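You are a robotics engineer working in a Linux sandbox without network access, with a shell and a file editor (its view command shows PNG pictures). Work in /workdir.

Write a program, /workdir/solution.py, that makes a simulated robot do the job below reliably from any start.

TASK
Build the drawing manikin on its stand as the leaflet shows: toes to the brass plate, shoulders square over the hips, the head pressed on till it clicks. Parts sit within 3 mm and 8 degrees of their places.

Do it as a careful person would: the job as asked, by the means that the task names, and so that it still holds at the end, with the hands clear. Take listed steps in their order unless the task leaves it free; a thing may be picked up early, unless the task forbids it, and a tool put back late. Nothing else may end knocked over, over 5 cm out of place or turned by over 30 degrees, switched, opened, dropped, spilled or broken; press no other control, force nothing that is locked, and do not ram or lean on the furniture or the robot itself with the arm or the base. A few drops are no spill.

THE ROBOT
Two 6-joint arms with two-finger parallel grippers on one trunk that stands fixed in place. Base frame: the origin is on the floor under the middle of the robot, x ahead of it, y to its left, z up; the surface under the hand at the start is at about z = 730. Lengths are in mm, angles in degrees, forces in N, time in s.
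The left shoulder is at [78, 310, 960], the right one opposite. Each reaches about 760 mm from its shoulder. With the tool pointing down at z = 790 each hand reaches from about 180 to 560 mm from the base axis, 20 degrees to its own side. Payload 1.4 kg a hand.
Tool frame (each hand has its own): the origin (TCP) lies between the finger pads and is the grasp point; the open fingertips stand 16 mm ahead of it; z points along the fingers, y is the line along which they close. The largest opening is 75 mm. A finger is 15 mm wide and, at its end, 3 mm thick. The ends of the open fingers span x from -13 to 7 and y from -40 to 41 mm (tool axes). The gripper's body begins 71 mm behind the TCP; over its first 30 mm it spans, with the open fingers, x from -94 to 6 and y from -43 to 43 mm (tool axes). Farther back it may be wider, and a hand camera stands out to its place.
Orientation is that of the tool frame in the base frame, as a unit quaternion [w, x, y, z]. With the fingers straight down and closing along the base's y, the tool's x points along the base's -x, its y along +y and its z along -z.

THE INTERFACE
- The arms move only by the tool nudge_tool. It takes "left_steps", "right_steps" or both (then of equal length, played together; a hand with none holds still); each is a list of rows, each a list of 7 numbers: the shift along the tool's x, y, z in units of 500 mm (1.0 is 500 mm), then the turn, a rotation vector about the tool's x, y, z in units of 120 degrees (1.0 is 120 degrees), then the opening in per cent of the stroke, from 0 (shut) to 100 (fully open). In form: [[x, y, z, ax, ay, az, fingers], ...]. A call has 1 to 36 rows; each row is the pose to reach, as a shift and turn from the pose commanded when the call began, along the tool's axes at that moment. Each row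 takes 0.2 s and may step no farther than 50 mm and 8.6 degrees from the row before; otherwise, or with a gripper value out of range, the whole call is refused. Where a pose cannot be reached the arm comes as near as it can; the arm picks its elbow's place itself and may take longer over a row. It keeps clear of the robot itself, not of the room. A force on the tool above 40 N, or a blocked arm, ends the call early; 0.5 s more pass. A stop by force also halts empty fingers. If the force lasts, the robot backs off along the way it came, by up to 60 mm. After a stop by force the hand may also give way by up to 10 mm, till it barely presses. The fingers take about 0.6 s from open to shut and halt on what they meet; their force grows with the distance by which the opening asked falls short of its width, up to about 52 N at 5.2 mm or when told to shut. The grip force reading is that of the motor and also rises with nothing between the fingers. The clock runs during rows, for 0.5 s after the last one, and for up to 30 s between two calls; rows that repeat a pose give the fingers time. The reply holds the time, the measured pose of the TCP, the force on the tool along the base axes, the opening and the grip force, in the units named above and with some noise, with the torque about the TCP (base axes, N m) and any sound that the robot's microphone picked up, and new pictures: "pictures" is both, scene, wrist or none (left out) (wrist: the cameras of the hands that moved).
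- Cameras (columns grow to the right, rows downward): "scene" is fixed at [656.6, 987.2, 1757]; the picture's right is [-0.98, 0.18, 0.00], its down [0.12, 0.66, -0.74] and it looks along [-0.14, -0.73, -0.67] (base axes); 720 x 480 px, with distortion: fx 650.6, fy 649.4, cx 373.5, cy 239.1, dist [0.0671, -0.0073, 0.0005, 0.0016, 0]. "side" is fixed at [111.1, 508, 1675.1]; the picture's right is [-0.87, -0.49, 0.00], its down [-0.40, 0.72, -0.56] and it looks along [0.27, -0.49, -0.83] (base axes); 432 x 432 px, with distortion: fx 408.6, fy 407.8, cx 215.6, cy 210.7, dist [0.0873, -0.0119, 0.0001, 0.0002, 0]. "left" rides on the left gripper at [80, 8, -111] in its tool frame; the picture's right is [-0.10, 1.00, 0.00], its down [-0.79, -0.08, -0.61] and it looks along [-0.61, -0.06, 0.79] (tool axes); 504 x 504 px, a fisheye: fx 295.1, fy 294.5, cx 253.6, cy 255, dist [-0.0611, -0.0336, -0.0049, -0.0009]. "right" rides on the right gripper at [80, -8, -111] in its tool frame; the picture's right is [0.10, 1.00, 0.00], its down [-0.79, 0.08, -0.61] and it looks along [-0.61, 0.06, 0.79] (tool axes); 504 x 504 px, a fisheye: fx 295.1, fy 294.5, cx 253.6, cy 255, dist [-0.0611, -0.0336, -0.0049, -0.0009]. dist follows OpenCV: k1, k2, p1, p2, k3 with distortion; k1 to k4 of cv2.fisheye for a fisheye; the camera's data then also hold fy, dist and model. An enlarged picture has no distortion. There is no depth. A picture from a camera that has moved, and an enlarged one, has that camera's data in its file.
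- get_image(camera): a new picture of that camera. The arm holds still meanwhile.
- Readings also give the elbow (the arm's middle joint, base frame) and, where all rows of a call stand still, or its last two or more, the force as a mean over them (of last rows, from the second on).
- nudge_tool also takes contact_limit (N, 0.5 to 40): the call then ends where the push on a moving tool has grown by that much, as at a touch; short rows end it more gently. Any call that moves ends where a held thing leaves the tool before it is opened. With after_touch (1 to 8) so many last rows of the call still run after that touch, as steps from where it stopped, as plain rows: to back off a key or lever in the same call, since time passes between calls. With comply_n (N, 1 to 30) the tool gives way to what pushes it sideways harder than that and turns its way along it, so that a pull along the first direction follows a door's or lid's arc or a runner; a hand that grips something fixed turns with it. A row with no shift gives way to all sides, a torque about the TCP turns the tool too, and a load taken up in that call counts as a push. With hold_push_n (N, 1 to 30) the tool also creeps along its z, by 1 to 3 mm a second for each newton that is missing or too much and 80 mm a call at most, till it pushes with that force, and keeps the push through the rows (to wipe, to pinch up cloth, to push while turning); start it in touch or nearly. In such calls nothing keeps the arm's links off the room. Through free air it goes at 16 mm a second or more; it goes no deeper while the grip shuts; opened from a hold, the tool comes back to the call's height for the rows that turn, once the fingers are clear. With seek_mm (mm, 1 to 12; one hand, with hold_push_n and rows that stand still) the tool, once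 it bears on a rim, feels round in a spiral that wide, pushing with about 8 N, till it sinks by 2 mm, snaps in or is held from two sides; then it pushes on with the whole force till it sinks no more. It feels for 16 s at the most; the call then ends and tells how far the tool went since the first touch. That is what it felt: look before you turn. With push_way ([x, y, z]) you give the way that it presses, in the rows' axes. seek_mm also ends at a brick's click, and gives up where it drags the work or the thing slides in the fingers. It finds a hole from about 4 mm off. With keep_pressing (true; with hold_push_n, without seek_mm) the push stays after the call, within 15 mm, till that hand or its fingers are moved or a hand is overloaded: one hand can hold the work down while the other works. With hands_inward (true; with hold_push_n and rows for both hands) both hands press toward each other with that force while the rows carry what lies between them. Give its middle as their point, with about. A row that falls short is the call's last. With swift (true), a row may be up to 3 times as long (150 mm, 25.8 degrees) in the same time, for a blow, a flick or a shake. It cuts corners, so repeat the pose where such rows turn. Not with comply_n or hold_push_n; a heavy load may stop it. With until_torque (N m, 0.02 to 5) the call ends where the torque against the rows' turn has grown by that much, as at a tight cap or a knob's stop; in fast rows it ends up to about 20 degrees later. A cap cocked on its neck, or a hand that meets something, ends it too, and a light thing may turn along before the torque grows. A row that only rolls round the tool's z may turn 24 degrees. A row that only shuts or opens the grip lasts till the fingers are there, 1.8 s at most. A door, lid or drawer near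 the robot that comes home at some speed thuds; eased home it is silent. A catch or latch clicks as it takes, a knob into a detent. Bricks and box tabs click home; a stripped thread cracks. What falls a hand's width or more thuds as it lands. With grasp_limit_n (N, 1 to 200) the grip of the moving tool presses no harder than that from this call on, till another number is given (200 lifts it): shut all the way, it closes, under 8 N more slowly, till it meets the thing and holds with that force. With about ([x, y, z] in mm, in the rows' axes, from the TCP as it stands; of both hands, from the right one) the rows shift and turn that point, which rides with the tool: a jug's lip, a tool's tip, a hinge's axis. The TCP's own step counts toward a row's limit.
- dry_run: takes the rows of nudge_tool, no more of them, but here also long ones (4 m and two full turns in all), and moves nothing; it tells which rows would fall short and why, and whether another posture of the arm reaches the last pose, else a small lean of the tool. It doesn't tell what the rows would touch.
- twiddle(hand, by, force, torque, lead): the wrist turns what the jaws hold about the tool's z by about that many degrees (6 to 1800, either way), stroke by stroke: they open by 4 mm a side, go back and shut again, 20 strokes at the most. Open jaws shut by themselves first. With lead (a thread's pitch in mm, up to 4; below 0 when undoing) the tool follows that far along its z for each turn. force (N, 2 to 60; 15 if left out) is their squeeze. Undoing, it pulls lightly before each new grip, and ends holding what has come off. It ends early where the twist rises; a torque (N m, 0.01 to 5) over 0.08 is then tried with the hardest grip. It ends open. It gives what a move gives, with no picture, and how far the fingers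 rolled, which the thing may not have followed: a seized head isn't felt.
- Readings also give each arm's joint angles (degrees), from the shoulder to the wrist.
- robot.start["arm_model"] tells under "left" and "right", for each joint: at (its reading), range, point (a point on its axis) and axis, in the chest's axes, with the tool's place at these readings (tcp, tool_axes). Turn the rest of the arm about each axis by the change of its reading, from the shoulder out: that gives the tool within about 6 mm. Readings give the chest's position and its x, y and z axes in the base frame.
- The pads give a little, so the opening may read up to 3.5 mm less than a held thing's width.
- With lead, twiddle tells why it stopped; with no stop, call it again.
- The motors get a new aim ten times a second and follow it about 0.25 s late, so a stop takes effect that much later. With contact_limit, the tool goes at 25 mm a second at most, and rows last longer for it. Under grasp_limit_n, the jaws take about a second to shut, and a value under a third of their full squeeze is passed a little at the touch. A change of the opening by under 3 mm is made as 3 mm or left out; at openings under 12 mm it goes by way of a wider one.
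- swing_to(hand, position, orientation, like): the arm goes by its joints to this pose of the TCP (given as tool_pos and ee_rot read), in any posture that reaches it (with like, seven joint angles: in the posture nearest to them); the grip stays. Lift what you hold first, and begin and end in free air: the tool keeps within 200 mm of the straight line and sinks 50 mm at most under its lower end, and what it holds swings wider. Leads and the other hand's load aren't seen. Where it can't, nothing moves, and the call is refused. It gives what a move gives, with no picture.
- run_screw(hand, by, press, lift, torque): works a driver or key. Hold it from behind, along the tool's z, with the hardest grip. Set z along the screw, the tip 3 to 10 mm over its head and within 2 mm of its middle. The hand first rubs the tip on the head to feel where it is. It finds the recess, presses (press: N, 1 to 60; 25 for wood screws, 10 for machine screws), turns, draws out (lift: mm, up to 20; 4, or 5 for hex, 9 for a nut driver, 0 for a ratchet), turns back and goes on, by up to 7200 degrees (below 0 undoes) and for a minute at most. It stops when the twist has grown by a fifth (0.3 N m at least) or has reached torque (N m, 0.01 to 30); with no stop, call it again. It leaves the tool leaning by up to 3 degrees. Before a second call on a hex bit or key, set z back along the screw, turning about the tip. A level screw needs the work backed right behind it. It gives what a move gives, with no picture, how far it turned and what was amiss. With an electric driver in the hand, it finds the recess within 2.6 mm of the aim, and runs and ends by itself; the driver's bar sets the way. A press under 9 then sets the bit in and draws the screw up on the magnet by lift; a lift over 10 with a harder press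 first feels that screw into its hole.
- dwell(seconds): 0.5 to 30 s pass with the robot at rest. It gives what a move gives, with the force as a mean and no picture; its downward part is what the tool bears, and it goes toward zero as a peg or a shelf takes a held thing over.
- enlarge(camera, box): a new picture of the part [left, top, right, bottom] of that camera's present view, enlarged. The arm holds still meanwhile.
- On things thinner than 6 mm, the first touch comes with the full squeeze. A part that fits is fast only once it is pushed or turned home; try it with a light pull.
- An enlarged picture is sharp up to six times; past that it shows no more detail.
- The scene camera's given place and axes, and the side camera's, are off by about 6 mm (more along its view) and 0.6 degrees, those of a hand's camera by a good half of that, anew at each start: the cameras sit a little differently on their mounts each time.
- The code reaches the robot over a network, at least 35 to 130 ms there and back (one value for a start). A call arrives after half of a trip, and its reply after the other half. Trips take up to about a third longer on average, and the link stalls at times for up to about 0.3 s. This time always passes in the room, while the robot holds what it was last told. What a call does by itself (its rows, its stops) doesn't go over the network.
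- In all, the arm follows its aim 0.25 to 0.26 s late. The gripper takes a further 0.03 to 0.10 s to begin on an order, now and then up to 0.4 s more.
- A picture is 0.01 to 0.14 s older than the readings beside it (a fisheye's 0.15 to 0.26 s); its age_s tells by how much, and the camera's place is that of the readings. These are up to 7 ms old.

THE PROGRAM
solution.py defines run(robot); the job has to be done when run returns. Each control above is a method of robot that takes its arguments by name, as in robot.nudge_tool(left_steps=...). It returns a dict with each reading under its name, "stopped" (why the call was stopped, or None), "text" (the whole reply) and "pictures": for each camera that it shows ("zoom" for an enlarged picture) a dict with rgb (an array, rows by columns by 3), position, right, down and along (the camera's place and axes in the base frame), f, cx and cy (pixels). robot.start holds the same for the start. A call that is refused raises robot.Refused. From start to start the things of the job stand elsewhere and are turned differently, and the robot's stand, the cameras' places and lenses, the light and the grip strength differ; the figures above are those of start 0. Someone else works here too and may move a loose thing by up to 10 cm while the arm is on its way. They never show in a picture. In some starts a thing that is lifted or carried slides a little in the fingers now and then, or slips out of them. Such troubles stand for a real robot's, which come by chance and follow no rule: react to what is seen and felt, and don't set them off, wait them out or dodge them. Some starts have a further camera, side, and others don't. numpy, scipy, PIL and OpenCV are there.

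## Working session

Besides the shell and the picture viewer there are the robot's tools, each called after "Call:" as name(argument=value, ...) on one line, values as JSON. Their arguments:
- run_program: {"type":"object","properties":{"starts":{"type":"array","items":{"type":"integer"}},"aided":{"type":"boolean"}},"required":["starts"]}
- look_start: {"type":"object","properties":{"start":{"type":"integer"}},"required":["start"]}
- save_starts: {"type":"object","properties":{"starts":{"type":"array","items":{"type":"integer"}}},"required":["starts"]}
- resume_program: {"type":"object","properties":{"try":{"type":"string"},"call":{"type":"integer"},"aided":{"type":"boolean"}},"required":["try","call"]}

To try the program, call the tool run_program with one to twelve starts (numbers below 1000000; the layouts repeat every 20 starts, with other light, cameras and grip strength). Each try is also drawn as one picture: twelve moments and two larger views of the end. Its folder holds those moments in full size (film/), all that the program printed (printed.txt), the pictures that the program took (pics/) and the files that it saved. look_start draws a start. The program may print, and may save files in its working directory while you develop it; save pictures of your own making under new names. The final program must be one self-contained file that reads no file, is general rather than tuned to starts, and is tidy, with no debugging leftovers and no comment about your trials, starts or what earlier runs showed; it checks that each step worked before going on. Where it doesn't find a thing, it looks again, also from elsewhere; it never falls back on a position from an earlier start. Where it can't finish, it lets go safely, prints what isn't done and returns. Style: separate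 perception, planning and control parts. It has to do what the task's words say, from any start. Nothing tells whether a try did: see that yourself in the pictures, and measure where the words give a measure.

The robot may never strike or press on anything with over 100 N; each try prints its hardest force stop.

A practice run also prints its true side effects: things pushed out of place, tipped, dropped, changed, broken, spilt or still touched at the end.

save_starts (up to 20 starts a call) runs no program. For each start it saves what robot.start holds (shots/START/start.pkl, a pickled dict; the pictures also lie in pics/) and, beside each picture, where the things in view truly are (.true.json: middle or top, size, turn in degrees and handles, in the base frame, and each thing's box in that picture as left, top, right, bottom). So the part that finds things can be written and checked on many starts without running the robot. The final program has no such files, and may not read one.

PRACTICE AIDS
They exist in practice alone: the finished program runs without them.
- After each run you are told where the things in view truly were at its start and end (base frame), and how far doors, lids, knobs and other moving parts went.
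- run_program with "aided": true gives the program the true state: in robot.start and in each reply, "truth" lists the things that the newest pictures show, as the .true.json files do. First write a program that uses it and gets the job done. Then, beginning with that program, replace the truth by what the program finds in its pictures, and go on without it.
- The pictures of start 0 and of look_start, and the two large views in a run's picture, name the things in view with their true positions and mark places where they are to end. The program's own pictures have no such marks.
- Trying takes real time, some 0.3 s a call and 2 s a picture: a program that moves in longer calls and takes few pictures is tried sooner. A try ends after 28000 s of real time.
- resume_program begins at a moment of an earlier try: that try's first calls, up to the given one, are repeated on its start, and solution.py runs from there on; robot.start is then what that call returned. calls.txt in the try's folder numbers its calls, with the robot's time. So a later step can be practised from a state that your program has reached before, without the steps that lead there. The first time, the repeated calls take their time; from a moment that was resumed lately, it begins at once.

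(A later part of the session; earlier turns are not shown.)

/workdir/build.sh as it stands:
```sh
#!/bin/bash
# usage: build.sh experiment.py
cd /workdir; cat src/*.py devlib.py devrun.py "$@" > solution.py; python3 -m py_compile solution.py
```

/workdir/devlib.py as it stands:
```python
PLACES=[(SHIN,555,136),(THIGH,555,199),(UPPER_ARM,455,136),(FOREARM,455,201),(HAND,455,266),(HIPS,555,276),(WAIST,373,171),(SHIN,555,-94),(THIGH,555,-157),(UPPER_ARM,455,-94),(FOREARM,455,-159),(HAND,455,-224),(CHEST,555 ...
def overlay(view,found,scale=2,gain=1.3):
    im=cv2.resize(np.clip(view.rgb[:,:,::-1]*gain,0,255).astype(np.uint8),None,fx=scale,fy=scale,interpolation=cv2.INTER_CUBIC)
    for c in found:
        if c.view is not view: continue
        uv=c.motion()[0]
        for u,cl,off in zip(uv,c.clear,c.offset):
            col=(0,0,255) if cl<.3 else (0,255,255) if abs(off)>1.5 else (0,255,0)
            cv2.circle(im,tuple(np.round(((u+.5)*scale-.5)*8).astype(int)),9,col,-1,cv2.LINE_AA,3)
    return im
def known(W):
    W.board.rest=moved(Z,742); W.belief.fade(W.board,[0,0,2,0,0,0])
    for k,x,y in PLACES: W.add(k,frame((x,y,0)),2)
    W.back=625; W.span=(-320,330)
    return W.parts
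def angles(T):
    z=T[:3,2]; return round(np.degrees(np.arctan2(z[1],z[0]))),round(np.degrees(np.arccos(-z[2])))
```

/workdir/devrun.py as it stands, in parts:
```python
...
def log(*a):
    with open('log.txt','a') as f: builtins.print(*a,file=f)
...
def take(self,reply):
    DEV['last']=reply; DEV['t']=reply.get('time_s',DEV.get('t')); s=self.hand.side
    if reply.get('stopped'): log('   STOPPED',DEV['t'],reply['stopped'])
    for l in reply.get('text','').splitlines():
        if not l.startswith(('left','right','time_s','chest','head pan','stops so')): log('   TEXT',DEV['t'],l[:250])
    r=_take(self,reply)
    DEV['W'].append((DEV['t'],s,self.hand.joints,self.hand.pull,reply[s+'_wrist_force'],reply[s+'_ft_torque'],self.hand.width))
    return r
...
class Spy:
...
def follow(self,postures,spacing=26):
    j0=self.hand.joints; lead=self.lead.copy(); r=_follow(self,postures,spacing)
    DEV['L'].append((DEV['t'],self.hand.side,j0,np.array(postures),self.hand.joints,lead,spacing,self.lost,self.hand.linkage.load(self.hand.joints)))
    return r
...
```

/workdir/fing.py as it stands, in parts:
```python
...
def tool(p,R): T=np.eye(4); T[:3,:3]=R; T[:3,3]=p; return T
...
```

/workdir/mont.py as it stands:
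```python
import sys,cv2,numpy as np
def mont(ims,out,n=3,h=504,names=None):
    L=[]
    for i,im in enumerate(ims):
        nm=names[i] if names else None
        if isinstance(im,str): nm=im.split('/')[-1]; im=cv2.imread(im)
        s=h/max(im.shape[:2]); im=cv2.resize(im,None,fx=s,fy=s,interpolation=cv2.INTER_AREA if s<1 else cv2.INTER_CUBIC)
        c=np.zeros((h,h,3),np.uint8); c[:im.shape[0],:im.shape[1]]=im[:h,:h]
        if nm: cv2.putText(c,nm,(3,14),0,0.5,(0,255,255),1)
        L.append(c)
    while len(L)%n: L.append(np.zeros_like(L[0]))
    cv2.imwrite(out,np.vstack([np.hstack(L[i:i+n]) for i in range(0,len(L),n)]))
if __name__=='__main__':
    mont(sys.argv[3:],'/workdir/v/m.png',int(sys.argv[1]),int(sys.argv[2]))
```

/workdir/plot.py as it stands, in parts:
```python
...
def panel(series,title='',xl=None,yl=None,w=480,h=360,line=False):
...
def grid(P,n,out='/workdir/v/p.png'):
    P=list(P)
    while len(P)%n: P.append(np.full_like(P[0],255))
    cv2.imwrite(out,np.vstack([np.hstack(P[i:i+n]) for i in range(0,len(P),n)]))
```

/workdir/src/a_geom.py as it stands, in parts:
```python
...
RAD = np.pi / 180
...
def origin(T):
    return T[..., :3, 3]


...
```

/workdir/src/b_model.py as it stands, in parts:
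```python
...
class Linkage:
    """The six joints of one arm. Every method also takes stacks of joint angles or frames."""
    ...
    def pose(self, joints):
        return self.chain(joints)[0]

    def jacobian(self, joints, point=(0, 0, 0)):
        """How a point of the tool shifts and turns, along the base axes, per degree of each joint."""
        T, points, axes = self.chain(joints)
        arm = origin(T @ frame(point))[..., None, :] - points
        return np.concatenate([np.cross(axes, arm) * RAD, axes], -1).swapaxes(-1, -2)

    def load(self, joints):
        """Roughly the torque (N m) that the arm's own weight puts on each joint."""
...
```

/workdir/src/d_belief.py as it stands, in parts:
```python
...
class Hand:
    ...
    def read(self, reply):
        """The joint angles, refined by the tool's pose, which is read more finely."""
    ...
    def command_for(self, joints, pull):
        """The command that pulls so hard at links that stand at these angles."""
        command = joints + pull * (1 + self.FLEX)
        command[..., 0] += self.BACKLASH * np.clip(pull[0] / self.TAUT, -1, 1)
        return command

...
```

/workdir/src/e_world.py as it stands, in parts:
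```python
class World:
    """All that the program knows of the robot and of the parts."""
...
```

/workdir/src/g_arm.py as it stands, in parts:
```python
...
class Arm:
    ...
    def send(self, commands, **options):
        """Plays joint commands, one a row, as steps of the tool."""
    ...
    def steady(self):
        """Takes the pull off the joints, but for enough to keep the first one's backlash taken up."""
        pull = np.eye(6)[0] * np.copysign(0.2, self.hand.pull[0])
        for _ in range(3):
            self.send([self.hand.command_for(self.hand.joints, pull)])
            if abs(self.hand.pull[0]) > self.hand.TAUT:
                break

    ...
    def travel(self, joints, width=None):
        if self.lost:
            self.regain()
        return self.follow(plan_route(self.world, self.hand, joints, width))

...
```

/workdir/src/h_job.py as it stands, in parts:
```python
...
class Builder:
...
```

View /workdir/v/p.png

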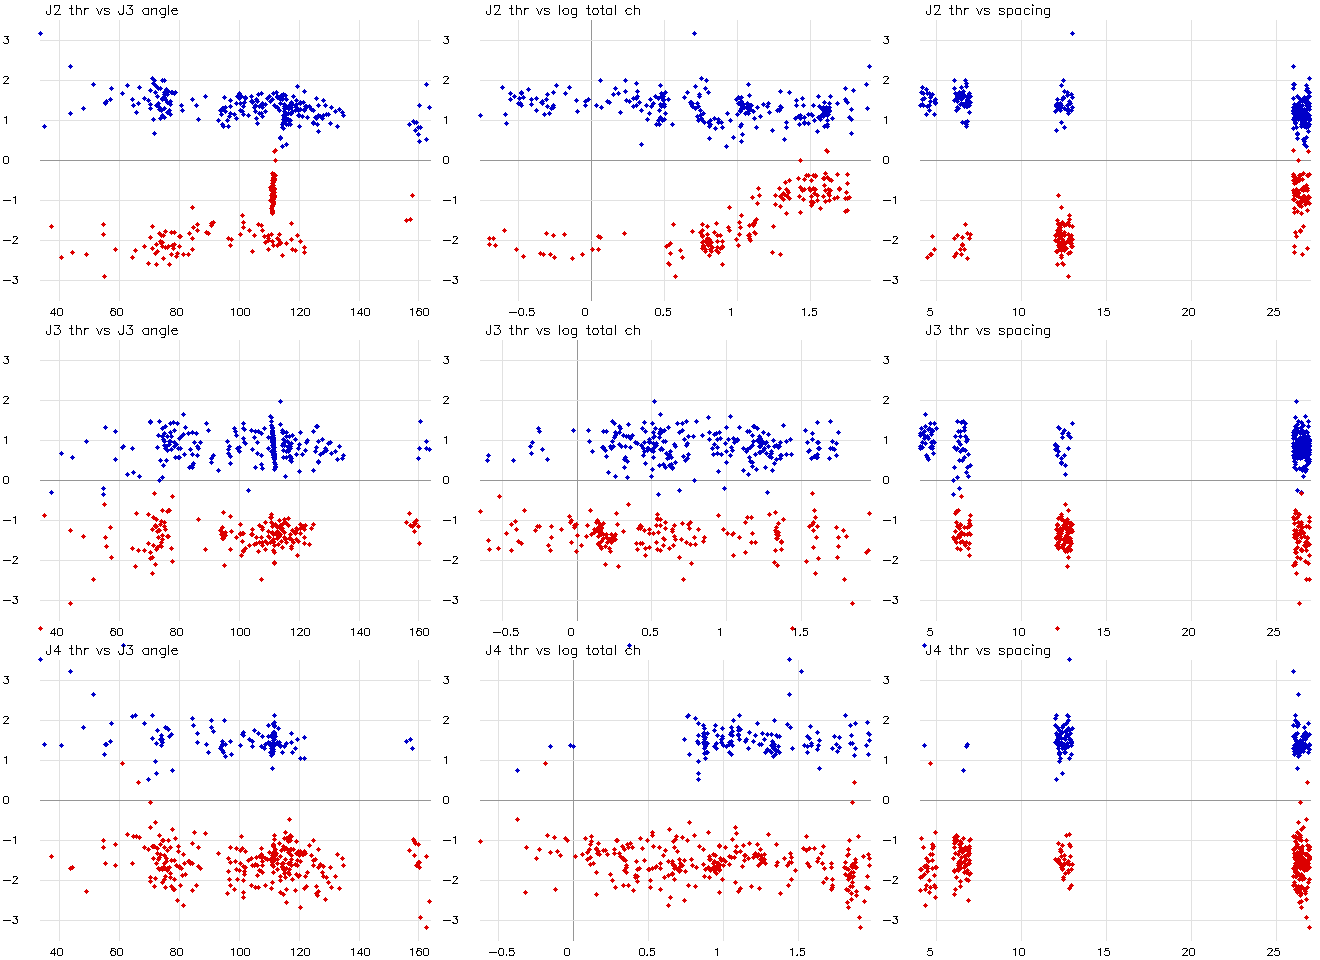

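```bash
cd /workdir && python3 - <<'E'
import pickle,numpy as np
np.set_printoptions(precision=2,suppress=True,linewidth=200)
W,L=pickle.load(open('runs/015_start2/W.pkl','rb'))
for a,b in((2108,2200),):
    last=None
    for t,s,j,p,f,tq,w in W:
        if a<t<b:
            print(round(t,1),s[0],j[1:4],'pull',p[1:4],'d',(j-last)[1:4] if last is not None else '',f); last=j
rows=pickle.load(open('land.pkl','rb'))
for r in sorted(rows,key=lambda r:r[9][2])[:26]:
    print(r[0],'LR'[1-r[1]],round(r[2]),r[3],'q',r[9][1:4].round(),'ch',r[4][1:4],'err',r[6][1:4],'used',r[7][1:4])
E
sed -n '/===== waist/,$p' runs/015_start5/log.txt | grep -vE "stops so|^ *File|^    [a-z~^]|  fit " | cut -c1-200 | head -22
```

```text
2108.6 r [37.25 56.   42.51] pull [ 0.78 -0.51 -0.47] d  [-2.9, -0.2, -1.4]
2115.2 r [37.28 56.01 42.49] pull [ 0.78 -0.56 -0.48] d [ 0.03  0.01 -0.01] [-2.6, -0.2, -1.2]
2121.9 r [37.37 56.02 42.43] pull [ 0.71 -0.56 -0.43] d [ 0.09  0.01 -0.06] [-3.3, -0.4, -0.4]
2128.6 r [37.4  56.03 42.42] pull [ 0.71 -0.56 -0.47] d [ 0.03  0.01 -0.01] [-2.6, -0.7, -1.7]
2135.2 r [37.44 56.02 42.43] pull [ 0.7  -0.54 -0.48] d [ 0.04 -0.02  0.01] [-1.7, -0.9, -0.3]
2141.9 r [37.48 56.02 42.41] pull [ 0.69 -0.55 -0.45] d [ 0.04 -0.   -0.02] [-1.9, -0.7, -0.9]
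2148.5 r [37.51 56.01 42.43] pull [ 0.66 -0.54 -0.49] d [ 0.03 -0.01  0.02] [-0.6, -0.4, 0.1]
2155.2 r [37.54 56.02 42.42] pull [ 0.69 -0.56 -0.47] d [ 0.03  0.01 -0.01] [-0.7, -0.5, -0.1]
2161.8 r [37.58 56.14 42.33] pull [ 0.67 -0.67 -0.38] d [ 0.04  0.12 -0.09] [-0.9, 0.5, 1.2]
2168.5 r [37.64 56.13 42.34] pull [ 0.64 -0.55 -0.48] d [ 0.06 -0.    0.01] [0.7, 1.0, 0.7]
2175.1 r [37.65 56.12 42.32] pull [ 0.69 -0.54 -0.45] d [ 0.01 -0.01 -0.02] [0.3, 0.1, 0.8]
2181.8 r [37.67 56.19 42.28] pull [ 0.65 -0.62 -0.42] d [ 0.01  0.07 -0.04] [0.5, -0.4, 0.3]
2188.4 r [37.72 56.23 42.1 ] pull [ 0.62 -0.58 -0.29] d [ 0.05  0.03 -0.18] [3.9, 1.7, 1.5]
2195.1 r [37.69 56.33 42.02] pull [ 0.37 -0.65 -0.31] d [-0.03  0.1  -0.08] [-3.2, -0.9, -1.8]
2195.9 r [37.75 56.19 42.11] pull [-0.06  0.14 -0.09] d [ 0.07 -0.14  0.1 ] [2.1, 0.2, 0.6]
2196.7 r [37.75 56.2  42.12] pull [ 0.   -0.02 -0.01] d [-0.    0.02  0.01] [2.1, 1.0, 2.7]
2198.9 r [36.65 58.55 40.31] pull [ 0.03 -0.3   0.54] d [-1.1   2.35 -1.81] [1.0, 0.4, 0.1]
2 R 2205 12 q [40. 33. 66.] ch [ 2.98 -9.29  7.39] err [-1.67  2.39 -1.73] used [ 1.5  -1.32  1.79]
5 R 1718 6 q [49. 35. 59.] ch [ 6.34 -8.84  7.53] err [ 0.78 -0.54  0.23] used [ 1.63 -1.43  1.62]
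3 R 1856 26 q [44. 37. 58.] ch [ -3.42  14.34 -10.13] err [-0.53  1.3  -0.15] used [-2.18  0.99 -1.55]
5 R 2030 4 q [48. 41. 55.] ch [-0.5   0.45  0.91] err [ 0.18 -0.05  0.22] used [-2.26  0.62  1.57]
3 R 1754 26 q [65. 44. 85.] ch [ 80.77 -69.49  33.01] err [-0.53  1.61 -1.95] used [ 1.79 -1.47  1.27]
2 L 2297 26 q [31. 44. 53.] ch [12.13 -7.97 -4.29] err [ 0.33 -0.28  0.18] used [ 1.5  -1.54 -1.54]
5 R 1714 26 q [42. 44. 51.] ch [-13.38  34.79 -20.85] err [0.18 0.06 0.31] used [-2.14  0.63 -1.39]
5 R 1537 26 q [62. 48. 82.] ch [ 77.56 -63.27  27.88] err [ 0.44  0.12 -0.72] used [ 1.74 -1.31  1.09]
2 R 2037 26 q [38. 49. 48.] ch [-13.18  34.21 -21.18] err [ 0.11 -0.1   0.61] used [-2.24  0.87 -1.68]
2 R 1968 26 q [60. 51. 79.] ch [ 76.02 -61.47  27.54] err [-0.27  1.29 -1.45] used [ 1.61 -1.19  1.19]
2 L 2301 6 q [27. 54. 47.] ch [-3.56  9.68 -5.67] err [-0.29  0.98 -0.54] used [-1.89  0.76 -1.56]
2 R 2041 6 q [37. 55. 43.] ch [-0.6   3.46 -4.7 ] err [-0.4   1.25 -0.58] used [-2.27  0.9  -1.77]
3 R 1847 12 q [63. 55. 69.] ch [-1.12 -0.95  2.07] err [ 0.72 -0.95  0.14] used [-2.18 -1.56  1.29]
4 R 1134 26 q [41. 55. 73.] ch [ 56.74 -56.5   18.  ] err [ 0.09  0.2  -0.14] used [ 1.52 -1.24  1.24]
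3 R 1757 12 q [66. 55. 68.] ch [ 0.51  2.24 -4.09] err [ 0.47 -0.53  0.59] used [ 1.89  0.78 -1.  ]
5 R 1190 26 q [40. 56. 71.] ch [ 55.67 -56.13  17.43] err [ 0.12  0.31 -0.15] used [ 1.59 -1.35  1.25]
6 R 1464 26 q [39. 57. 70.] ch [ 54.67 -54.1   15.69] err [-0.18 -0.13 -0.26] used [ 1.33 -1.32  1.21]
2 R 1536 26 q [39. 57. 70.] ch [ 55.16 -55.21  16.68] err [-0.45  0.73 -0.61] used [ 1.34 -1.21  1.31]
3 R 1759 6 q [65. 58. 62.] ch [-0.25  3.59 -6.15] err [ 0.05 -0.37  0.56] used [-2.17  0.85 -1.06]
2 R 2199 4 q [37. 59. 40.] ch [-1.07  2.04 -1.26] err [-0.04  0.31 -0.56] used [-2.28  0.81 -1.67]
2 L 2612 4 q [25. 61. 40.] ch [ 0.28  1.44 -0.61] err [-0.24 -0.14 -2.4 ] used [ 1.42  0.68 -1.49]
2 L 2615 4 q [25. 61. 40.] ch [-0.12  0.44  2.32] err [-0.07 -0.13 -2.3 ] used [0.   0.7  1.56]
5 R 1541 12 q [62. 63. 62.] ch [ 0.31  2.71 -4.71] err [-0.22  0.57 -0.17] used [ 1.63  0.7  -1.03]
2 R 1972 12 q [61. 64. 61.] ch [ 0.46  2.53 -4.48] err [0.13 0.06 0.41] used [ 1.64  0.86 -1.19]
5 R 1704 12 q [59. 64. 60.] ch [-1.27 -0.73  2.  ] err [ 0.3   0.39 -0.92] used [-2.15 -1.32  1.16]
5 R 1543 6 q [63. 65. 57.] ch [ 0.86  1.57 -4.79] err [ 0.25  0.42 -0.11] used [ 1.63  0.62 -1.02]
  fill t=1529.9 c=445 ===== waist real 923 cpu 55 {'nudge_tool': (337, 790), 'get_image': (20, 16), 'enlarge': (88, 58)} None
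  creep t=1697.1 c=477 6.53
  take_hold t=1701.8 c=479 right width 39.8 40 36.5
  pick t=1704.2 c=481 (82, 60) inhand [ 2.33  0.59  0.18 -1.03 -3.69  1.1 ] m 0.7 ([553.0, -265.0, 821.0], -94.0, 3)
  bring t=1714.2 c=484 (83, 61) 3.0 [ 24.  42.  44.  51.  43. -37.] watch (-15, 62)
  measure_at t=1715.1 c=487 chest [-3.25 -1.4  35.17  0.07  0.58 -5.08] m 0.97 own [-0.18 -1.2   0.22  0.54  1.18 -4.99] ([517.0, 19.0, 1060.0], -94.0, 1)
  measure_at t=1718.6 c=491 chest [-1.71 -1.15 15.86  0.71  0.47 -0.86] m 0.95 own [-0.33 -1.38  0.15  0.34  2.2  -6.  ] ([521.0, 23.0, 1041.0], -89.0, 0)
  creep t=1872.4 c=515 1.96
  measure_at t=1873.2 c=518 chest [ 2.08  3.11 16.14  0.22 -0.23 -1.44] m 0.96 own [-0.47 -1.4   0.22  0.08  1.96 -6.58] ([524.0, 24.0, 1041.0], -90.0, 0)
  creep t=2027.2 c=542 13.84
  measure_at t=2028.0 c=545 chest [-0.22  0.15 -0.23 -0.04 -0.03 -2.52] m 0.92 own [-0.42 -1.65  0.31 -0.35  1.7  -7.41] ([524.0, 23.0, 1025.0], -91.0, 1)
  measure_at t=2030.2 c=548 chest [-0.59  0.08  0.11 -0.05 -0.17 -0.68] m 0.95 own [-0.42 -1.33  0.35 -0.1   1.68 -7.45] ([521.0, 22.0, 1025.0], -89.0, 0)
  measure_at t=2032.2 c=551 chest [-0.23 -0.02  0.33 -0.47 -0.34  0.34] m 0.94 own [-0.23 -0.02  0.33 -0.47 -0.34  0.34] ([520.0, 21.0, 1025.0], -89.0, 0)
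  let_go t=2032.2 c=551 IDEAL chest [('hips', [0.7, 0.4, 0.1, 0.4, 0.2, 0.6]), ('chest', [0.6, -0.0, 0.4, -0.1, -0.1, 0.9])]
  !fill Trouble the right hand cannot reach
Traceback (most recent call last):
<run_path>.Trouble: the right hand cannot reach
```

```bash
cd /workdir && cat > t8.py <<'E'
exec(open('dev.py').read())
from plot import *
st=pickle.load(open('shots/2/start.pkl','rb')); Wd=World(st); H={h.side:h for h in Wd.hands}
W,L=pickle.load(open('runs/015_start2/W.pkl','rb'))
T=np.array([w[0] for w in W]); Q=np.array([w[2] for w in W]); Pl=np.array([w[3] for w in W])
tau=np.array([-(H[s].linkage.jacobian(j).T@np.r_[np.array(f)/RAD/1000,tq]) for t,s,j,p,f,tq,w in W])
P=[]
for a,b in((600,900),(2040,2200),(2300,2610)):
    m=(T>a)&(T<b)
    for j in (1,2,3):
        P.append(panel([(T[m],Pl[m,j]),(T[m],tau[m,j]/[0,1.4,1.4,.17][j]),(T[m],np.clip(np.r_[0,np.diff(Q[m,j])]*3,-2,2))],f'J{j+1} pull(b) tau(r) 3*step(g) J3={Q[m,2].mean():.0f}',yl=(-2.5,2.5),line=True,w=440,h=320))
grid(P,3)
for j in range(6):
    m=(np.abs(Pl).max(1)<1.5)&(Q[:,2]>70); A=np.c_[Pl[m,j],np.ones(m.sum())]; c=np.linalg.lstsq(A,tau[m,j],rcond=None)[0]; print(j,c,(tau[m,j]-A@c).std())
E
OMP_NUM_THREADS=1 python3 t8.py
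```

```text
0 [ 0.55 -0.01] 0.3365687635689739
1 [0.19 0.12] 0.5718990634907893
2 [0.87 0.08] 0.6534268896258164
3 [ 0.73 -0.  ] 0.42479925489105197
4 [0.12 0.02] 0.14712966983088843
5 [ 0.01 -0.01] 0.07506605627794044
```

View /workdir/v/p.png

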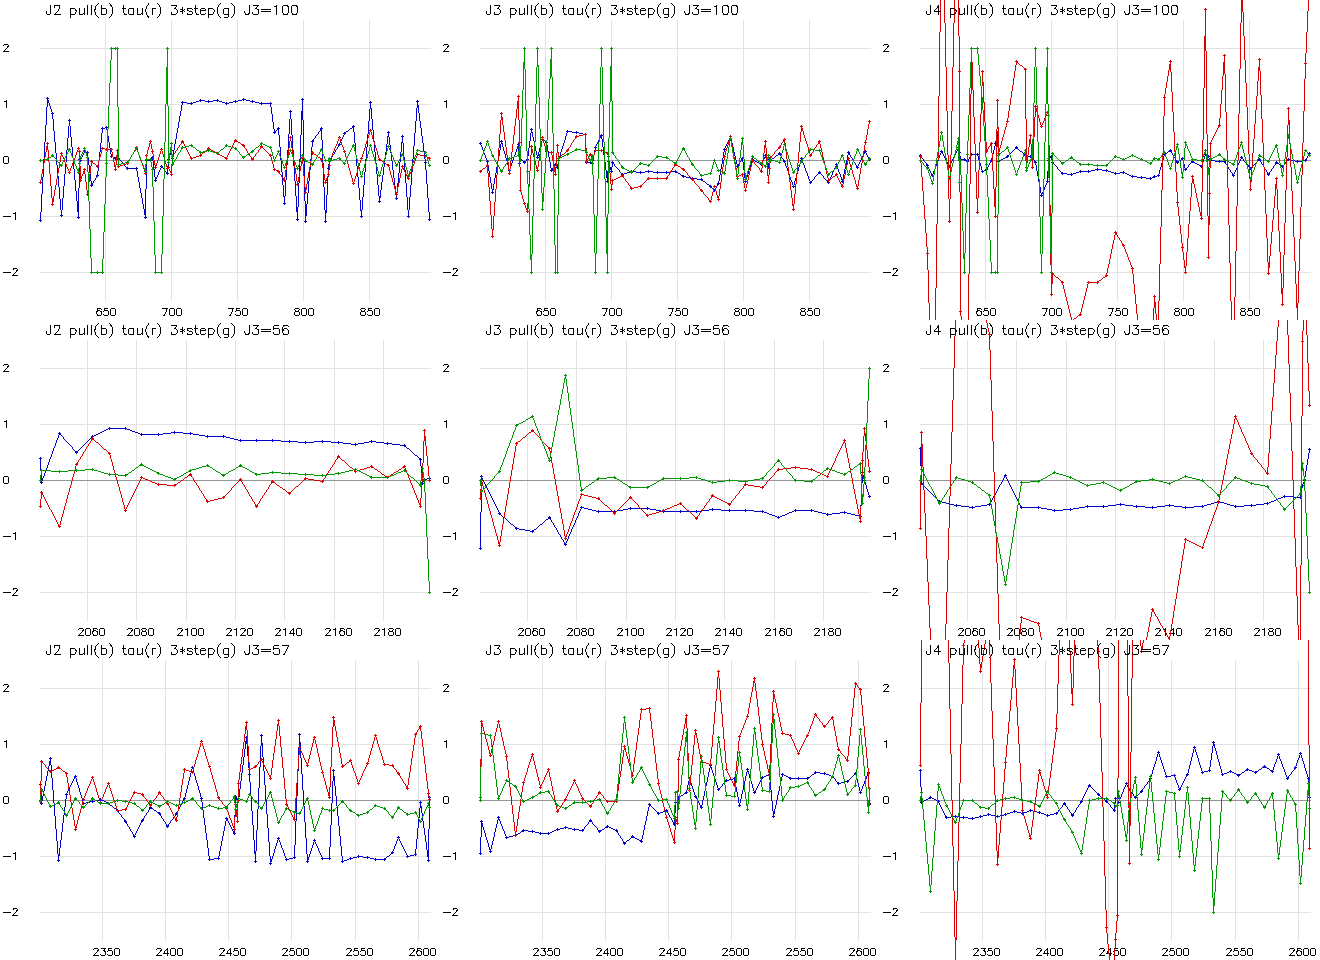

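```bash
cd /workdir && cat > x6.py <<'E'
def run(robot):
    robot=Spy(robot); b=Builder(robot); W=b.world; B=W.belief; P=known(W); b.stand.part=P[-1]
    def swing(a,cmd):
        h=a.hand; T=h.linkage.pose(cmd); like=np.zeros(7); like[Linkage.MOVING]=cmd
        r=robot.swing_to(hand=h.side,position=origin(T).tolist(),orientation=np.roll(Rotation.from_matrix(T[:3,:3]).as_quat(),1).tolist(),like=like.tolist())
        h.command=cmd; a.take(r)
    def show(tag,a,j0):
        h=a.hand; r=a.reply; tau=-(h.linkage.jacobian(h.joints).T@np.r_[np.array(r[h.side+'_wrist_force'])/RAD/1000,r[h.side+'_ft_torque']])
        log(tag,r['time_s'],'dq',(h.joints-j0)[1:4],'pull',h.pull[1:4],'tau',tau[1:4])
    try:
        h=W.hands[0]; a=b.arms[h]; a.travel(h.home)
        for j3 in (75,62,55,47):
            q=np.array([5,27.,j3,100-j3,92,2]); a.follow([q]); a.steady(); log('=====',j3,origin(h.tool.pose)); j0=h.joints
            for i in range(5): a.send([h.command]*2); show('still',a,j0)
            for i in range(2): a.take(robot.dwell(seconds=2)); show('dwell',a,j0)
            for mode in ('nudge','swing','nudge+dwell'):
                for p in (-.55,.55):
                    j0=h.joints
                    for i in range(4):
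                        cmd=h.command_for(h.joints,np.array([.2,0,p,0,0,0]))
                        if mode=='nudge': a.send([cmd]*30)
                        else:
                            swing(a,cmd) if mode=='swing' else a.send([cmd])
                            a.take(robot.dwell(seconds=6))
                        show(f'{mode}{p}',a,j0)
    except Exception: print(traceback.format_exc()[-500:]); log(traceback.format_exc())
E
./build.sh x6.py
```

```text
(no output)
```

Call:
run_program(starts=[2], aided=true)

```text
start 2: the program ran to its end; ended at 749 s after 197 calls; force stops 0; side effects: none; picture: runs/016_start2/film.png
truly, at the start (base frame, mm): manikin shin middle [544.0, 136.0, 792.0], turned -90.0 degrees; manikin thigh middle [555.0, 199.0, 788.0], turned -90.0 degrees; manikin upper arm middle [455.0, 136.0, 776.0], turned -90.0 degrees; manikin forearm middle [455.0, 201.0, 770.0], turned -90.0 degrees; manikin hand middle [455.0, 266.0, 764.0], turned -90.0 degrees; manikin shin middle [544.0, -94.0, 792.0], turned -90.0 degrees; manikin thigh middle [555.0, -157.0, 788.0], turned -90.0 degrees; manikin upper arm middle [455.0, -94.0, 776.0], turned -90.0 degrees; manikin forearm middle [455.0, -159.0, 770.0], turned -90.0 degrees; manikin hand middle [455.0, -224.0, 764.0], turned -90.0 degrees; manikin hips middle [555.0, 276.0, 777.0], turned -90.0 degrees; manikin waist middle [373.0, 171.0, 751.0], turned -90.0 degrees; manikin chest middle [555.0, -264.0, 785.0], turned -90.0 degrees; manikin head middle [373.0, -129.0, 764.0], turned 180.0 degrees; rinsing cup middle [375.0, 441.0, 763.0], turned -90.0 degrees; clamp knob middle [365.0, 536.0, 750.0], turned 180.0 degrees
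truly, at the end (base frame, mm): manikin shin middle [544.0, 136.0, 792.0], turned -90.0 degrees; manikin thigh middle [555.0, 199.0, 788.0], turned -90.0 degrees; manikin upper arm middle [455.0, 136.0, 776.0], turned -90.0 degrees; manikin forearm middle [455.0, 201.0, 770.0], turned -90.0 degrees; manikin hand middle [455.0, 266.0, 764.0], turned -90.0 degrees; manikin shin middle [544.0, -94.0, 792.0], turned -90.0 degrees; manikin thigh middle [555.0, -157.0, 788.0], turned -90.0 degrees; manikin upper arm middle [455.0, -94.0, 776.0], turned -90.0 degrees; manikin forearm middle [455.0, -159.0, 770.0], turned -90.0 degrees; manikin hand middle [455.0, -224.0, 764.0], turned -90.0 degrees; manikin hips middle [555.0, 276.0, 777.0], turned -90.0 degrees; manikin waist middle [373.0, 171.0, 751.0], turned -90.0 degrees; manikin chest middle [555.0, -264.0, 785.0], turned -90.0 degrees; manikin head middle [373.0, -129.0, 764.0], turned 180.0 degrees; manikin parts board middle [485.0, -99.0, 741.0], turned -90.0 degrees; manikin stand middle [520.0, 21.0, 760.0], turned -90.0 degrees
```

```bash
cd /workdir; cut -c1-130 runs/016_start2/log.txt
```

```text
===== 75 [ 616.67  255.66 1021.99]
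still 8.2 dq [-0.  0. -0.] pull [ 0.02 -0.07  0.04] tau [ 0.02 -0.09 -0.1 ]
still 9.2 dq [-0.  0. -0.] pull [ 0.02 -0.07  0.04] tau [-0.11  0.    0.06]
still 10.2 dq [ 0. -0. -0.] pull [ 0.02 -0.07  0.04] tau [-0.07 -0.02  0.01]
still 11.3 dq [ 0. -0. -0.] pull [ 0.02 -0.07  0.04] tau [0.28 0.16 0.03]
still 12.3 dq [-0.01 -0.01 -0.  ] pull [ 0.02 -0.06  0.04] tau [-0.34 -0.29 -0.14]
dwell 15.0 dq [-0.01 -0.01 -0.  ] pull [ 0.02 -0.06  0.04] tau [-0.36 -0.19 -0.03]
dwell 17.6 dq [-0.   -0.01 -0.  ] pull [ 0.02 -0.06  0.04] tau [0.34 0.23 0.08]
nudge-0.55 24.3 dq [-0.02 -0.01 -0.03] pull [ 0.02 -0.54  0.03] tau [-0.09 -0.17 -0.15]
nudge-0.55 30.9 dq [ 0.04 -0.09 -0.03] pull [-0.06 -0.46 -0.  ] tau [-0.28 -0.17 -0.04]
nudge-0.55 37.5 dq [ 0.05 -0.18 -0.03] pull [-0.01 -0.47 -0.  ] tau [-0.79 -0.98 -0.56]
nudge-0.55 44.2 dq [ 0.05 -0.3  -0.02] pull [-0.01 -0.43 -0.01] tau [-0.97 -1.67 -1.13]
nudge0.55 50.8 dq [-0.02  0.01  0.03] pull [ 0.02  0.54 -0.03] tau [-0.04  0.16  0.19]
nudge0.55 57.4 dq [ 0.01 -0.01  0.09] pull [-0.02  0.57 -0.05] tau [-0.05 -0.28 -0.22]
nudge0.55 64.1 dq [ 0.03 -0.04  0.05] pull [-0.03  0.58  0.03] tau [-0.15 -0.35 -0.25]
nudge0.55 70.7 dq [ 0.05 -0.04  0.05] pull [-0.01  0.55  0.01] tau [ 0.44 -0.05 -0.19]
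swing-0.55 78.2 dq [-0.04  0.    0.  ] pull [ 0.03 -0.55 -0.  ] tau [-0.43 -0.42 -0.22]
swing-0.55 85.7 dq [-0.02 -0.07 -0.  ] pull [-0.02 -0.48  0.  ] tau [-0.01 -0.23 -0.22]
swing-0.55 93.2 dq [-0.03 -0.18  0.02] pull [ 0.01 -0.44 -0.02] tau [-1.16 -1.15 -0.58]
swing-0.55 100.7 dq [-0.03 -0.28 -0.01] pull [ 0.   -0.46  0.03] tau [-0.48 -1.11 -0.81]
swing0.55 108.2 dq [0.02 0.   0.04] pull [-0.02  0.55 -0.03] tau [0.62 0.68 0.38]
swing0.55 115.7 dq [0.   0.1  0.05] pull [ 0.02  0.45 -0.01] tau [0.47 0.57 0.35]
swing0.55 123.1 dq [0.02 0.18 0.03] pull [-0.01  0.48  0.02] tau [0.37 0.82 0.62]
swing0.55 130.6 dq [0.02 0.28 0.01] pull [-0.01  0.45  0.01] tau [-0.13  0.42  0.41]
nudge+dwell-0.55 138.1 dq [-0.02  0.   -0.01] pull [ 0.02 -0.55  0.01] tau [-0.58 -0.68 -0.41]
nudge+dwell-0.55 145.6 dq [-0.04 -0.05  0.02] pull [ 0.02 -0.49 -0.03] tau [-0.31 -0.69 -0.51]
nudge+dwell-0.55 153.1 dq [-0.03 -0.18  0.  ] pull [-0.02 -0.43  0.02] tau [-0.89 -1.   -0.56]
nudge+dwell-0.55 160.6 dq [-0.01 -0.3  -0.03] pull [-0.02 -0.43  0.03] tau [-0.73 -1.08 -0.68]
nudge+dwell0.55 168.1 dq [ 0.03 -0.02  0.05] pull [-0.03  0.57 -0.05] tau [0.72 0.53 0.23]
nudge+dwell0.55 175.5 dq [0.07 0.   0.07] pull [-0.04  0.52 -0.01] tau [0.15 0.41 0.32]
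nudge+dwell0.55 183.0 dq [0.04 0.1  0.08] pull [ 0.02  0.46 -0.01] tau [0.62 0.75 0.43]
nudge+dwell0.55 190.5 dq [0.01 0.25 0.1 ] pull [ 0.03  0.4  -0.02] tau [0.77 1.   0.58]
===== 62 [ 607.3   257.86 1083.7 ]
still 194.5 dq [0.01 0.01 0.  ] pull [-0.03  0.06 -0.06] tau [0.07 0.42 0.39]
still 195.5 dq [0.01 0.01 0.  ] pull [-0.03  0.06 -0.06] tau [0.33 0.59 0.45]
still 196.6 dq [0.01 0.01 0.  ] pull [-0.03  0.06 -0.06] tau [0.31 0.46 0.32]
still 197.6 dq [0.01 0.01 0.  ] pull [-0.04  0.05 -0.06] tau [0.84 1.01 0.61]
still 198.6 dq [-0.    0.02  0.02] pull [-0.02  0.04 -0.08] tau [0.64 0.86 0.58]
dwell 201.2 dq [-0.03  0.08  0.  ] pull [ 0.   -0.01 -0.06] tau [0.51 0.75 0.51]
dwell 203.9 dq [-0.03  0.08  0.  ] pull [ 0.   -0.01 -0.06] tau [0.21 0.6  0.51]
nudge-0.55 210.6 dq [-0.09  0.1  -0.02] pull [ 0.09 -0.65  0.02] tau [0.26 0.22 0.08]
nudge-0.55 217.4 dq [-0.09  0.09 -0.02] pull [-0.   -0.54  0.  ] tau [0.1  0.23 0.18]
nudge-0.55 224.1 dq [-0.04  0.04 -0.08] pull [-0.05 -0.5   0.06] tau [-0.38 -0.28 -0.12]
nudge-0.55 230.8 dq [-0.03 -0.03 -0.07] pull [-0.01 -0.48 -0.01] tau [ 0.1  -0.29 -0.35]
nudge0.55 237.4 dq [-0.03  0.04 -0.01] pull [0.03 0.51 0.01] tau [-0.07 -0.29 -0.24]
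nudge0.55 244.1 dq [-0.02  0.07  0.01] pull [-0.01  0.53 -0.01] tau [0.53 0.65 0.43]
nudge0.55 250.7 dq [-0.01  0.11  0.03] pull [-0.01  0.5  -0.03] tau [0.54 0.94 0.71]
nudge0.55 257.3 dq [-0.01  0.18  0.02] pull [-0.    0.49  0.01] tau [0.47 0.69 0.49]
swing-0.55 264.8 dq [-0.03 -0.01 -0.04] pull [ 0.03 -0.54  0.04] tau [-0.49 -0.21  0.01]
swing-0.55 272.3 dq [-0.01 -0.09 -0.01] pull [-0.02 -0.47 -0.02] tau [-0.44 -0.56 -0.37]
swing-0.55 279.8 dq [-0.02 -0.19 -0.01] pull [ 0.01 -0.46 -0.01] tau [-0.88 -1.16 -0.77]
swing-0.55 287.3 dq [-0.01 -0.28 -0.02] pull [-0.01 -0.46  0.01] tau [-0.58 -0.85 -0.56]
swing0.55 294.8 dq [ 0.04 -0.02  0.01] pull [-0.04  0.57 -0.01] tau [-0.39 -0.44 -0.27]
swing0.55 302.2 dq [ 0.03 -0.03  0.13] pull [ 0.    0.56 -0.11] tau [-0.    0.07  0.09]
swing0.55 309.7 dq [0.05 0.02 0.08] pull [-0.02  0.5   0.05] tau [0.72 0.96 0.64]
swing0.55 317.2 dq [0.05 0.14 0.03] pull [0.01 0.43 0.05] tau [0.04 0.41 0.41]
nudge+dwell-0.55 324.7 dq [-0.03 -0.01 -0.02] pull [ 0.03 -0.54  0.02] tau [-0.13 -0.14 -0.1 ]
nudge+dwell-0.55 332.2 dq [-0.05 -0.05 -0.04] pull [ 0.01 -0.51  0.02] tau [-0.82 -0.93 -0.56]
nudge+dwell-0.55 339.7 dq [-0.04 -0.21  0.  ] pull [-0.01 -0.4  -0.04] tau [-0.47 -0.76 -0.57]
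nudge+dwell-0.55 347.2 dq [-0.06 -0.33  0.  ] pull [ 0.02 -0.43 -0.  ] tau [-0.88 -1.4  -1.01]
nudge+dwell0.55 354.7 dq [ 0.07 -0.12  0.1 ] pull [-0.07  0.67 -0.1 ] tau [0.49 0.83 0.64]
nudge+dwell0.55 362.2 dq [ 0.1  -0.07  0.02] pull [-0.03  0.5   0.07] tau [ 0.01 -0.11 -0.1 ]
nudge+dwell0.55 369.6 dq [ 0.09 -0.05  0.06] pull [ 0.    0.53 -0.03] tau [ 0.4  -0.04 -0.22]
nudge+dwell0.55 377.1 dq [ 0.11 -0.01  0.08] pull [-0.01  0.51 -0.02] tau [0.29 0.34 0.21]
===== 55 [ 597.71  258.1  1110.79]
still 380.7 dq [0.01 0.01 0.  ] pull [-0.04  0.09 -0.03] tau [1.09 1.21 0.76]
still 381.8 dq [0.01 0.01 0.  ] pull [-0.04  0.08 -0.03] tau [0.54 0.69 0.47]
still 382.8 dq [0.01 0.01 0.  ] pull [-0.04  0.08 -0.03] tau [0.9  1.01 0.63]
still 383.8 dq [0.   0.03 0.02] pull [-0.03  0.06 -0.05] tau [-0.02  0.42  0.46]
still 384.9 dq [0.   0.03 0.02] pull [-0.03  0.06 -0.05] tau [0.64 0.65 0.37]
dwell 387.5 dq [-0.02  0.09 -0.02] pull [-0.01  0.01 -0.01] tau [0.2  0.3  0.23]
dwell 390.1 dq [-0.01  0.1  -0.02] pull [-0.02 -0.   -0.01] tau [0.49 0.51 0.3 ]
nudge-0.55 396.8 dq [ 0.01  0.01 -0.03] pull [-0.01 -0.56  0.03] tau [0.33 0.76 0.66]
nudge-0.55 403.4 dq [-0.02  0.08 -0.06] pull [ 0.02 -0.62  0.03] tau [0.69 1.   0.73]
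nudge-0.55 410.1 dq [-0.02  0.07 -0.06] pull [ 0.01 -0.53  0.  ] tau [-0.23 -0.22 -0.12]
nudge-0.55 416.8 dq [-0.02 -0.02 -0.03] pull [ 0.   -0.47 -0.02] tau [-0.21 -0.64 -0.6 ]
nudge0.55 423.4 dq [ 0.03 -0.02  0.02] pull [-0.03  0.57 -0.02] tau [-0.27 -0.56 -0.48]
nudge0.55 430.0 dq [ 0.01  0.06 -0.01] pull [0.02 0.47 0.03] tau [0.4  0.47 0.3 ]
nudge0.55 436.7 dq [ 0.06  0.07 -0.03] pull [-0.05  0.53  0.01] tau [0.17 0.37 0.34]
nudge0.55 443.3 dq [ 0.05  0.15 -0.04] pull [0.   0.47 0.02] tau [0.66 0.94 0.69]
swing-0.55 450.8 dq [-0.03 -0.05  0.03] pull [ 0.03 -0.5  -0.03] tau [-0.47 -0.63 -0.47]
swing-0.55 458.3 dq [-0.04 -0.08  0.02] pull [ 0.02 -0.52  0.01] tau [-0.06 -0.29 -0.29]
swing-0.55 465.8 dq [-0.04 -0.18  0.01] pull [-0.   -0.45  0.01] tau [-0.46 -0.44 -0.23]
swing-0.55 473.3 dq [-0.04 -0.24  0.04] pull [-0.01 -0.49 -0.02] tau [-0.63 -0.89 -0.66]
swing0.55 480.8 dq [ 0.02 -0.    0.02] pull [-0.02  0.55 -0.02] tau [-0.54 -0.48 -0.23]
swing0.55 488.2 dq [0.02 0.02 0.06] pull [ 0.    0.52 -0.04] tau [0.16 0.15 0.09]
swing0.55 495.7 dq [0.03 0.08 0.  ] pull [-0.01  0.49  0.06] tau [-0.04  0.02  0.05]
swing0.55 503.2 dq [0.07 0.09 0.04] pull [-0.04  0.54 -0.04] tau [1.08 1.11 0.65]
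nudge+dwell-0.55 510.7 dq [-0.07  0.07  0.01] pull [ 0.06 -0.62 -0.01] tau [0.56 0.72 0.48]
nudge+dwell-0.55 518.2 dq [-0.1   0.13 -0.02] pull [ 0.03 -0.61  0.03] tau [0.51 0.85 0.67]
nudge+dwell-0.55 525.7 dq [-0.09  0.12 -0.02] pull [-0.   -0.55  0.  ] tau [0.18 0.58 0.55]
nudge+dwell-0.55 533.1 dq [-0.11  0.11 -0.02] pull [ 0.01 -0.54  0.  ] tau [0.   0.07 0.08]
nudge+dwell0.55 540.6 dq [ 0.02  0.08 -0.02] pull [-0.02  0.48  0.02] tau [0.14 0.16 0.11]
nudge+dwell0.55 548.1 dq [-0.    0.16 -0.02] pull [ 0.02  0.47 -0.  ] tau [0.82 1.12 0.81]
nudge+dwell0.55 555.6 dq [0.04 0.18 0.  ] pull [-0.04  0.53 -0.02] tau [0.42 0.64 0.47]
nudge+dwell0.55 563.1 dq [-0.03  0.36  0.01] pull [ 0.07  0.38 -0.01] tau [0.9  1.3  0.96]
===== 47 [ 582.51  260.22 1142.21]
still 566.7 dq [-0.  0.  0.] pull [-0.02  0.07 -0.04] tau [0.38 0.66 0.57]
still 567.7 dq [0.   0.01 0.  ] pull [-0.02  0.07 -0.04] tau [0.53 0.9  0.78]
still 568.7 dq [-0.02  0.06 -0.03] pull [ 0.    0.01 -0.  ] tau [0.63 0.92 0.75]
still 569.8 dq [-0.02  0.07 -0.03] pull [-0.    0.01 -0.01] tau [0.41 0.49 0.35]
still 570.8 dq [-0.05  0.08 -0.  ] pull [ 0.03 -0.   -0.04] tau [0.46 0.72 0.61]
dwell 573.5 dq [-0.05  0.09  0.  ] pull [ 0.02 -0.01 -0.04] tau [0.74 0.92 0.67]
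dwell 576.1 dq [-0.05  0.09  0.  ] pull [ 0.03 -0.01 -0.04] tau [0.13 0.44 0.46]
nudge-0.55 582.7 dq [-0.01  0.   -0.01] pull [ 0.01 -0.55  0.01] tau [0.08 0.22 0.2 ]
nudge-0.55 589.4 dq [-0.02 -0.01 -0.01] pull [ 0.01 -0.54  0.01] tau [0.08 0.23 0.23]
nudge-0.55 596.0 dq [-0.03 -0.01 -0.  ] pull [ 0.02 -0.55 -0.01] tau [-0.28 -0.03  0.12]
nudge-0.55 602.7 dq [-0.08  0.02 -0.11] pull [ 0.05 -0.58  0.1 ] tau [-1.   -0.94 -0.55]
nudge0.55 609.3 dq [ 0.07 -0.08  0.06] pull [-0.07  0.63 -0.06] tau [0.03 0.11 0.13]
nudge0.55 616.0 dq [ 0.07 -0.06  0.08] pull [ 0.    0.53 -0.01] tau [0.41 0.43 0.31]
nudge0.55 622.6 dq [ 0.09 -0.02  0.11] pull [-0.02  0.52 -0.03] tau [0.71 0.73 0.46]
nudge0.55 629.3 dq [0.11 0.07 0.09] pull [-0.02  0.46  0.02] tau [0.93 1.15 0.86]
swing-0.55 636.8 dq [-0.02  0.   -0.02] pull [ 0.02 -0.55  0.02] tau [ 0.06 -0.08 -0.14]
swing-0.55 644.2 dq [-0.1   0.05 -0.07] pull [ 0.07 -0.6   0.04] tau [0.19 0.21 0.12]
swing-0.55 651.7 dq [-0.1   0.01 -0.1 ] pull [ 0.01 -0.5   0.03] tau [-0.7  -0.99 -0.8 ]
swing-0.55 659.2 dq [-0.1  -0.08 -0.1 ] pull [ 0.   -0.46 -0.  ] tau [-1.19 -1.46 -1.07]
swing0.55 666.6 dq [ 0.07 -0.08  0.07] pull [-0.06  0.63 -0.07] tau [0.32 0.28 0.15]
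swing0.55 674.1 dq [ 0.09 -0.05  0.08] pull [-0.03  0.52 -0.  ] tau [0.6  0.64 0.44]
swing0.55 681.6 dq [0.06 0.04 0.07] pull [0.03 0.46 0.01] tau [0.47 0.58 0.44]
swing0.55 689.1 dq [0.06 0.16 0.08] pull [-0.    0.44 -0.01] tau [1.64 1.74 1.14]
nudge+dwell-0.55 696.6 dq [-0.03  0.01  0.01] pull [ 0.02 -0.56 -0.01] tau [-0.08  0.31  0.43]
nudge+dwell-0.55 704.0 dq [-0.07  0.09 -0.04] pull [ 0.04 -0.62  0.04] tau [0.55 0.65 0.46]
nudge+dwell-0.55 711.5 dq [-0.04  0.04 -0.11] pull [-0.02 -0.51  0.07] tau [-0.28 -0.37 -0.3 ]
nudge+dwell-0.55 719.0 dq [-0.09 -0.04 -0.05] pull [ 0.04 -0.48 -0.06] tau [-0.48 -0.74 -0.62]
nudge+dwell0.55 726.5 dq [ 0.03 -0.02  0.02] pull [-0.03  0.57 -0.02] tau [0.19 0.16 0.09]
nudge+dwell0.55 734.0 dq [ 0.05 -0.04  0.07] pull [-0.02  0.57 -0.05] tau [-0.11  0.07  0.17]
nudge+dwell0.55 741.5 dq [ 0.09 -0.08  0.05] pull [-0.05  0.59  0.02] tau [-0.28 -0.45 -0.39]
nudge+dwell0.55 749.0 dq [ 0.12 -0.1   0.01] pull [-0.02  0.58  0.04] tau [-1.05 -1.37 -1.03]
```

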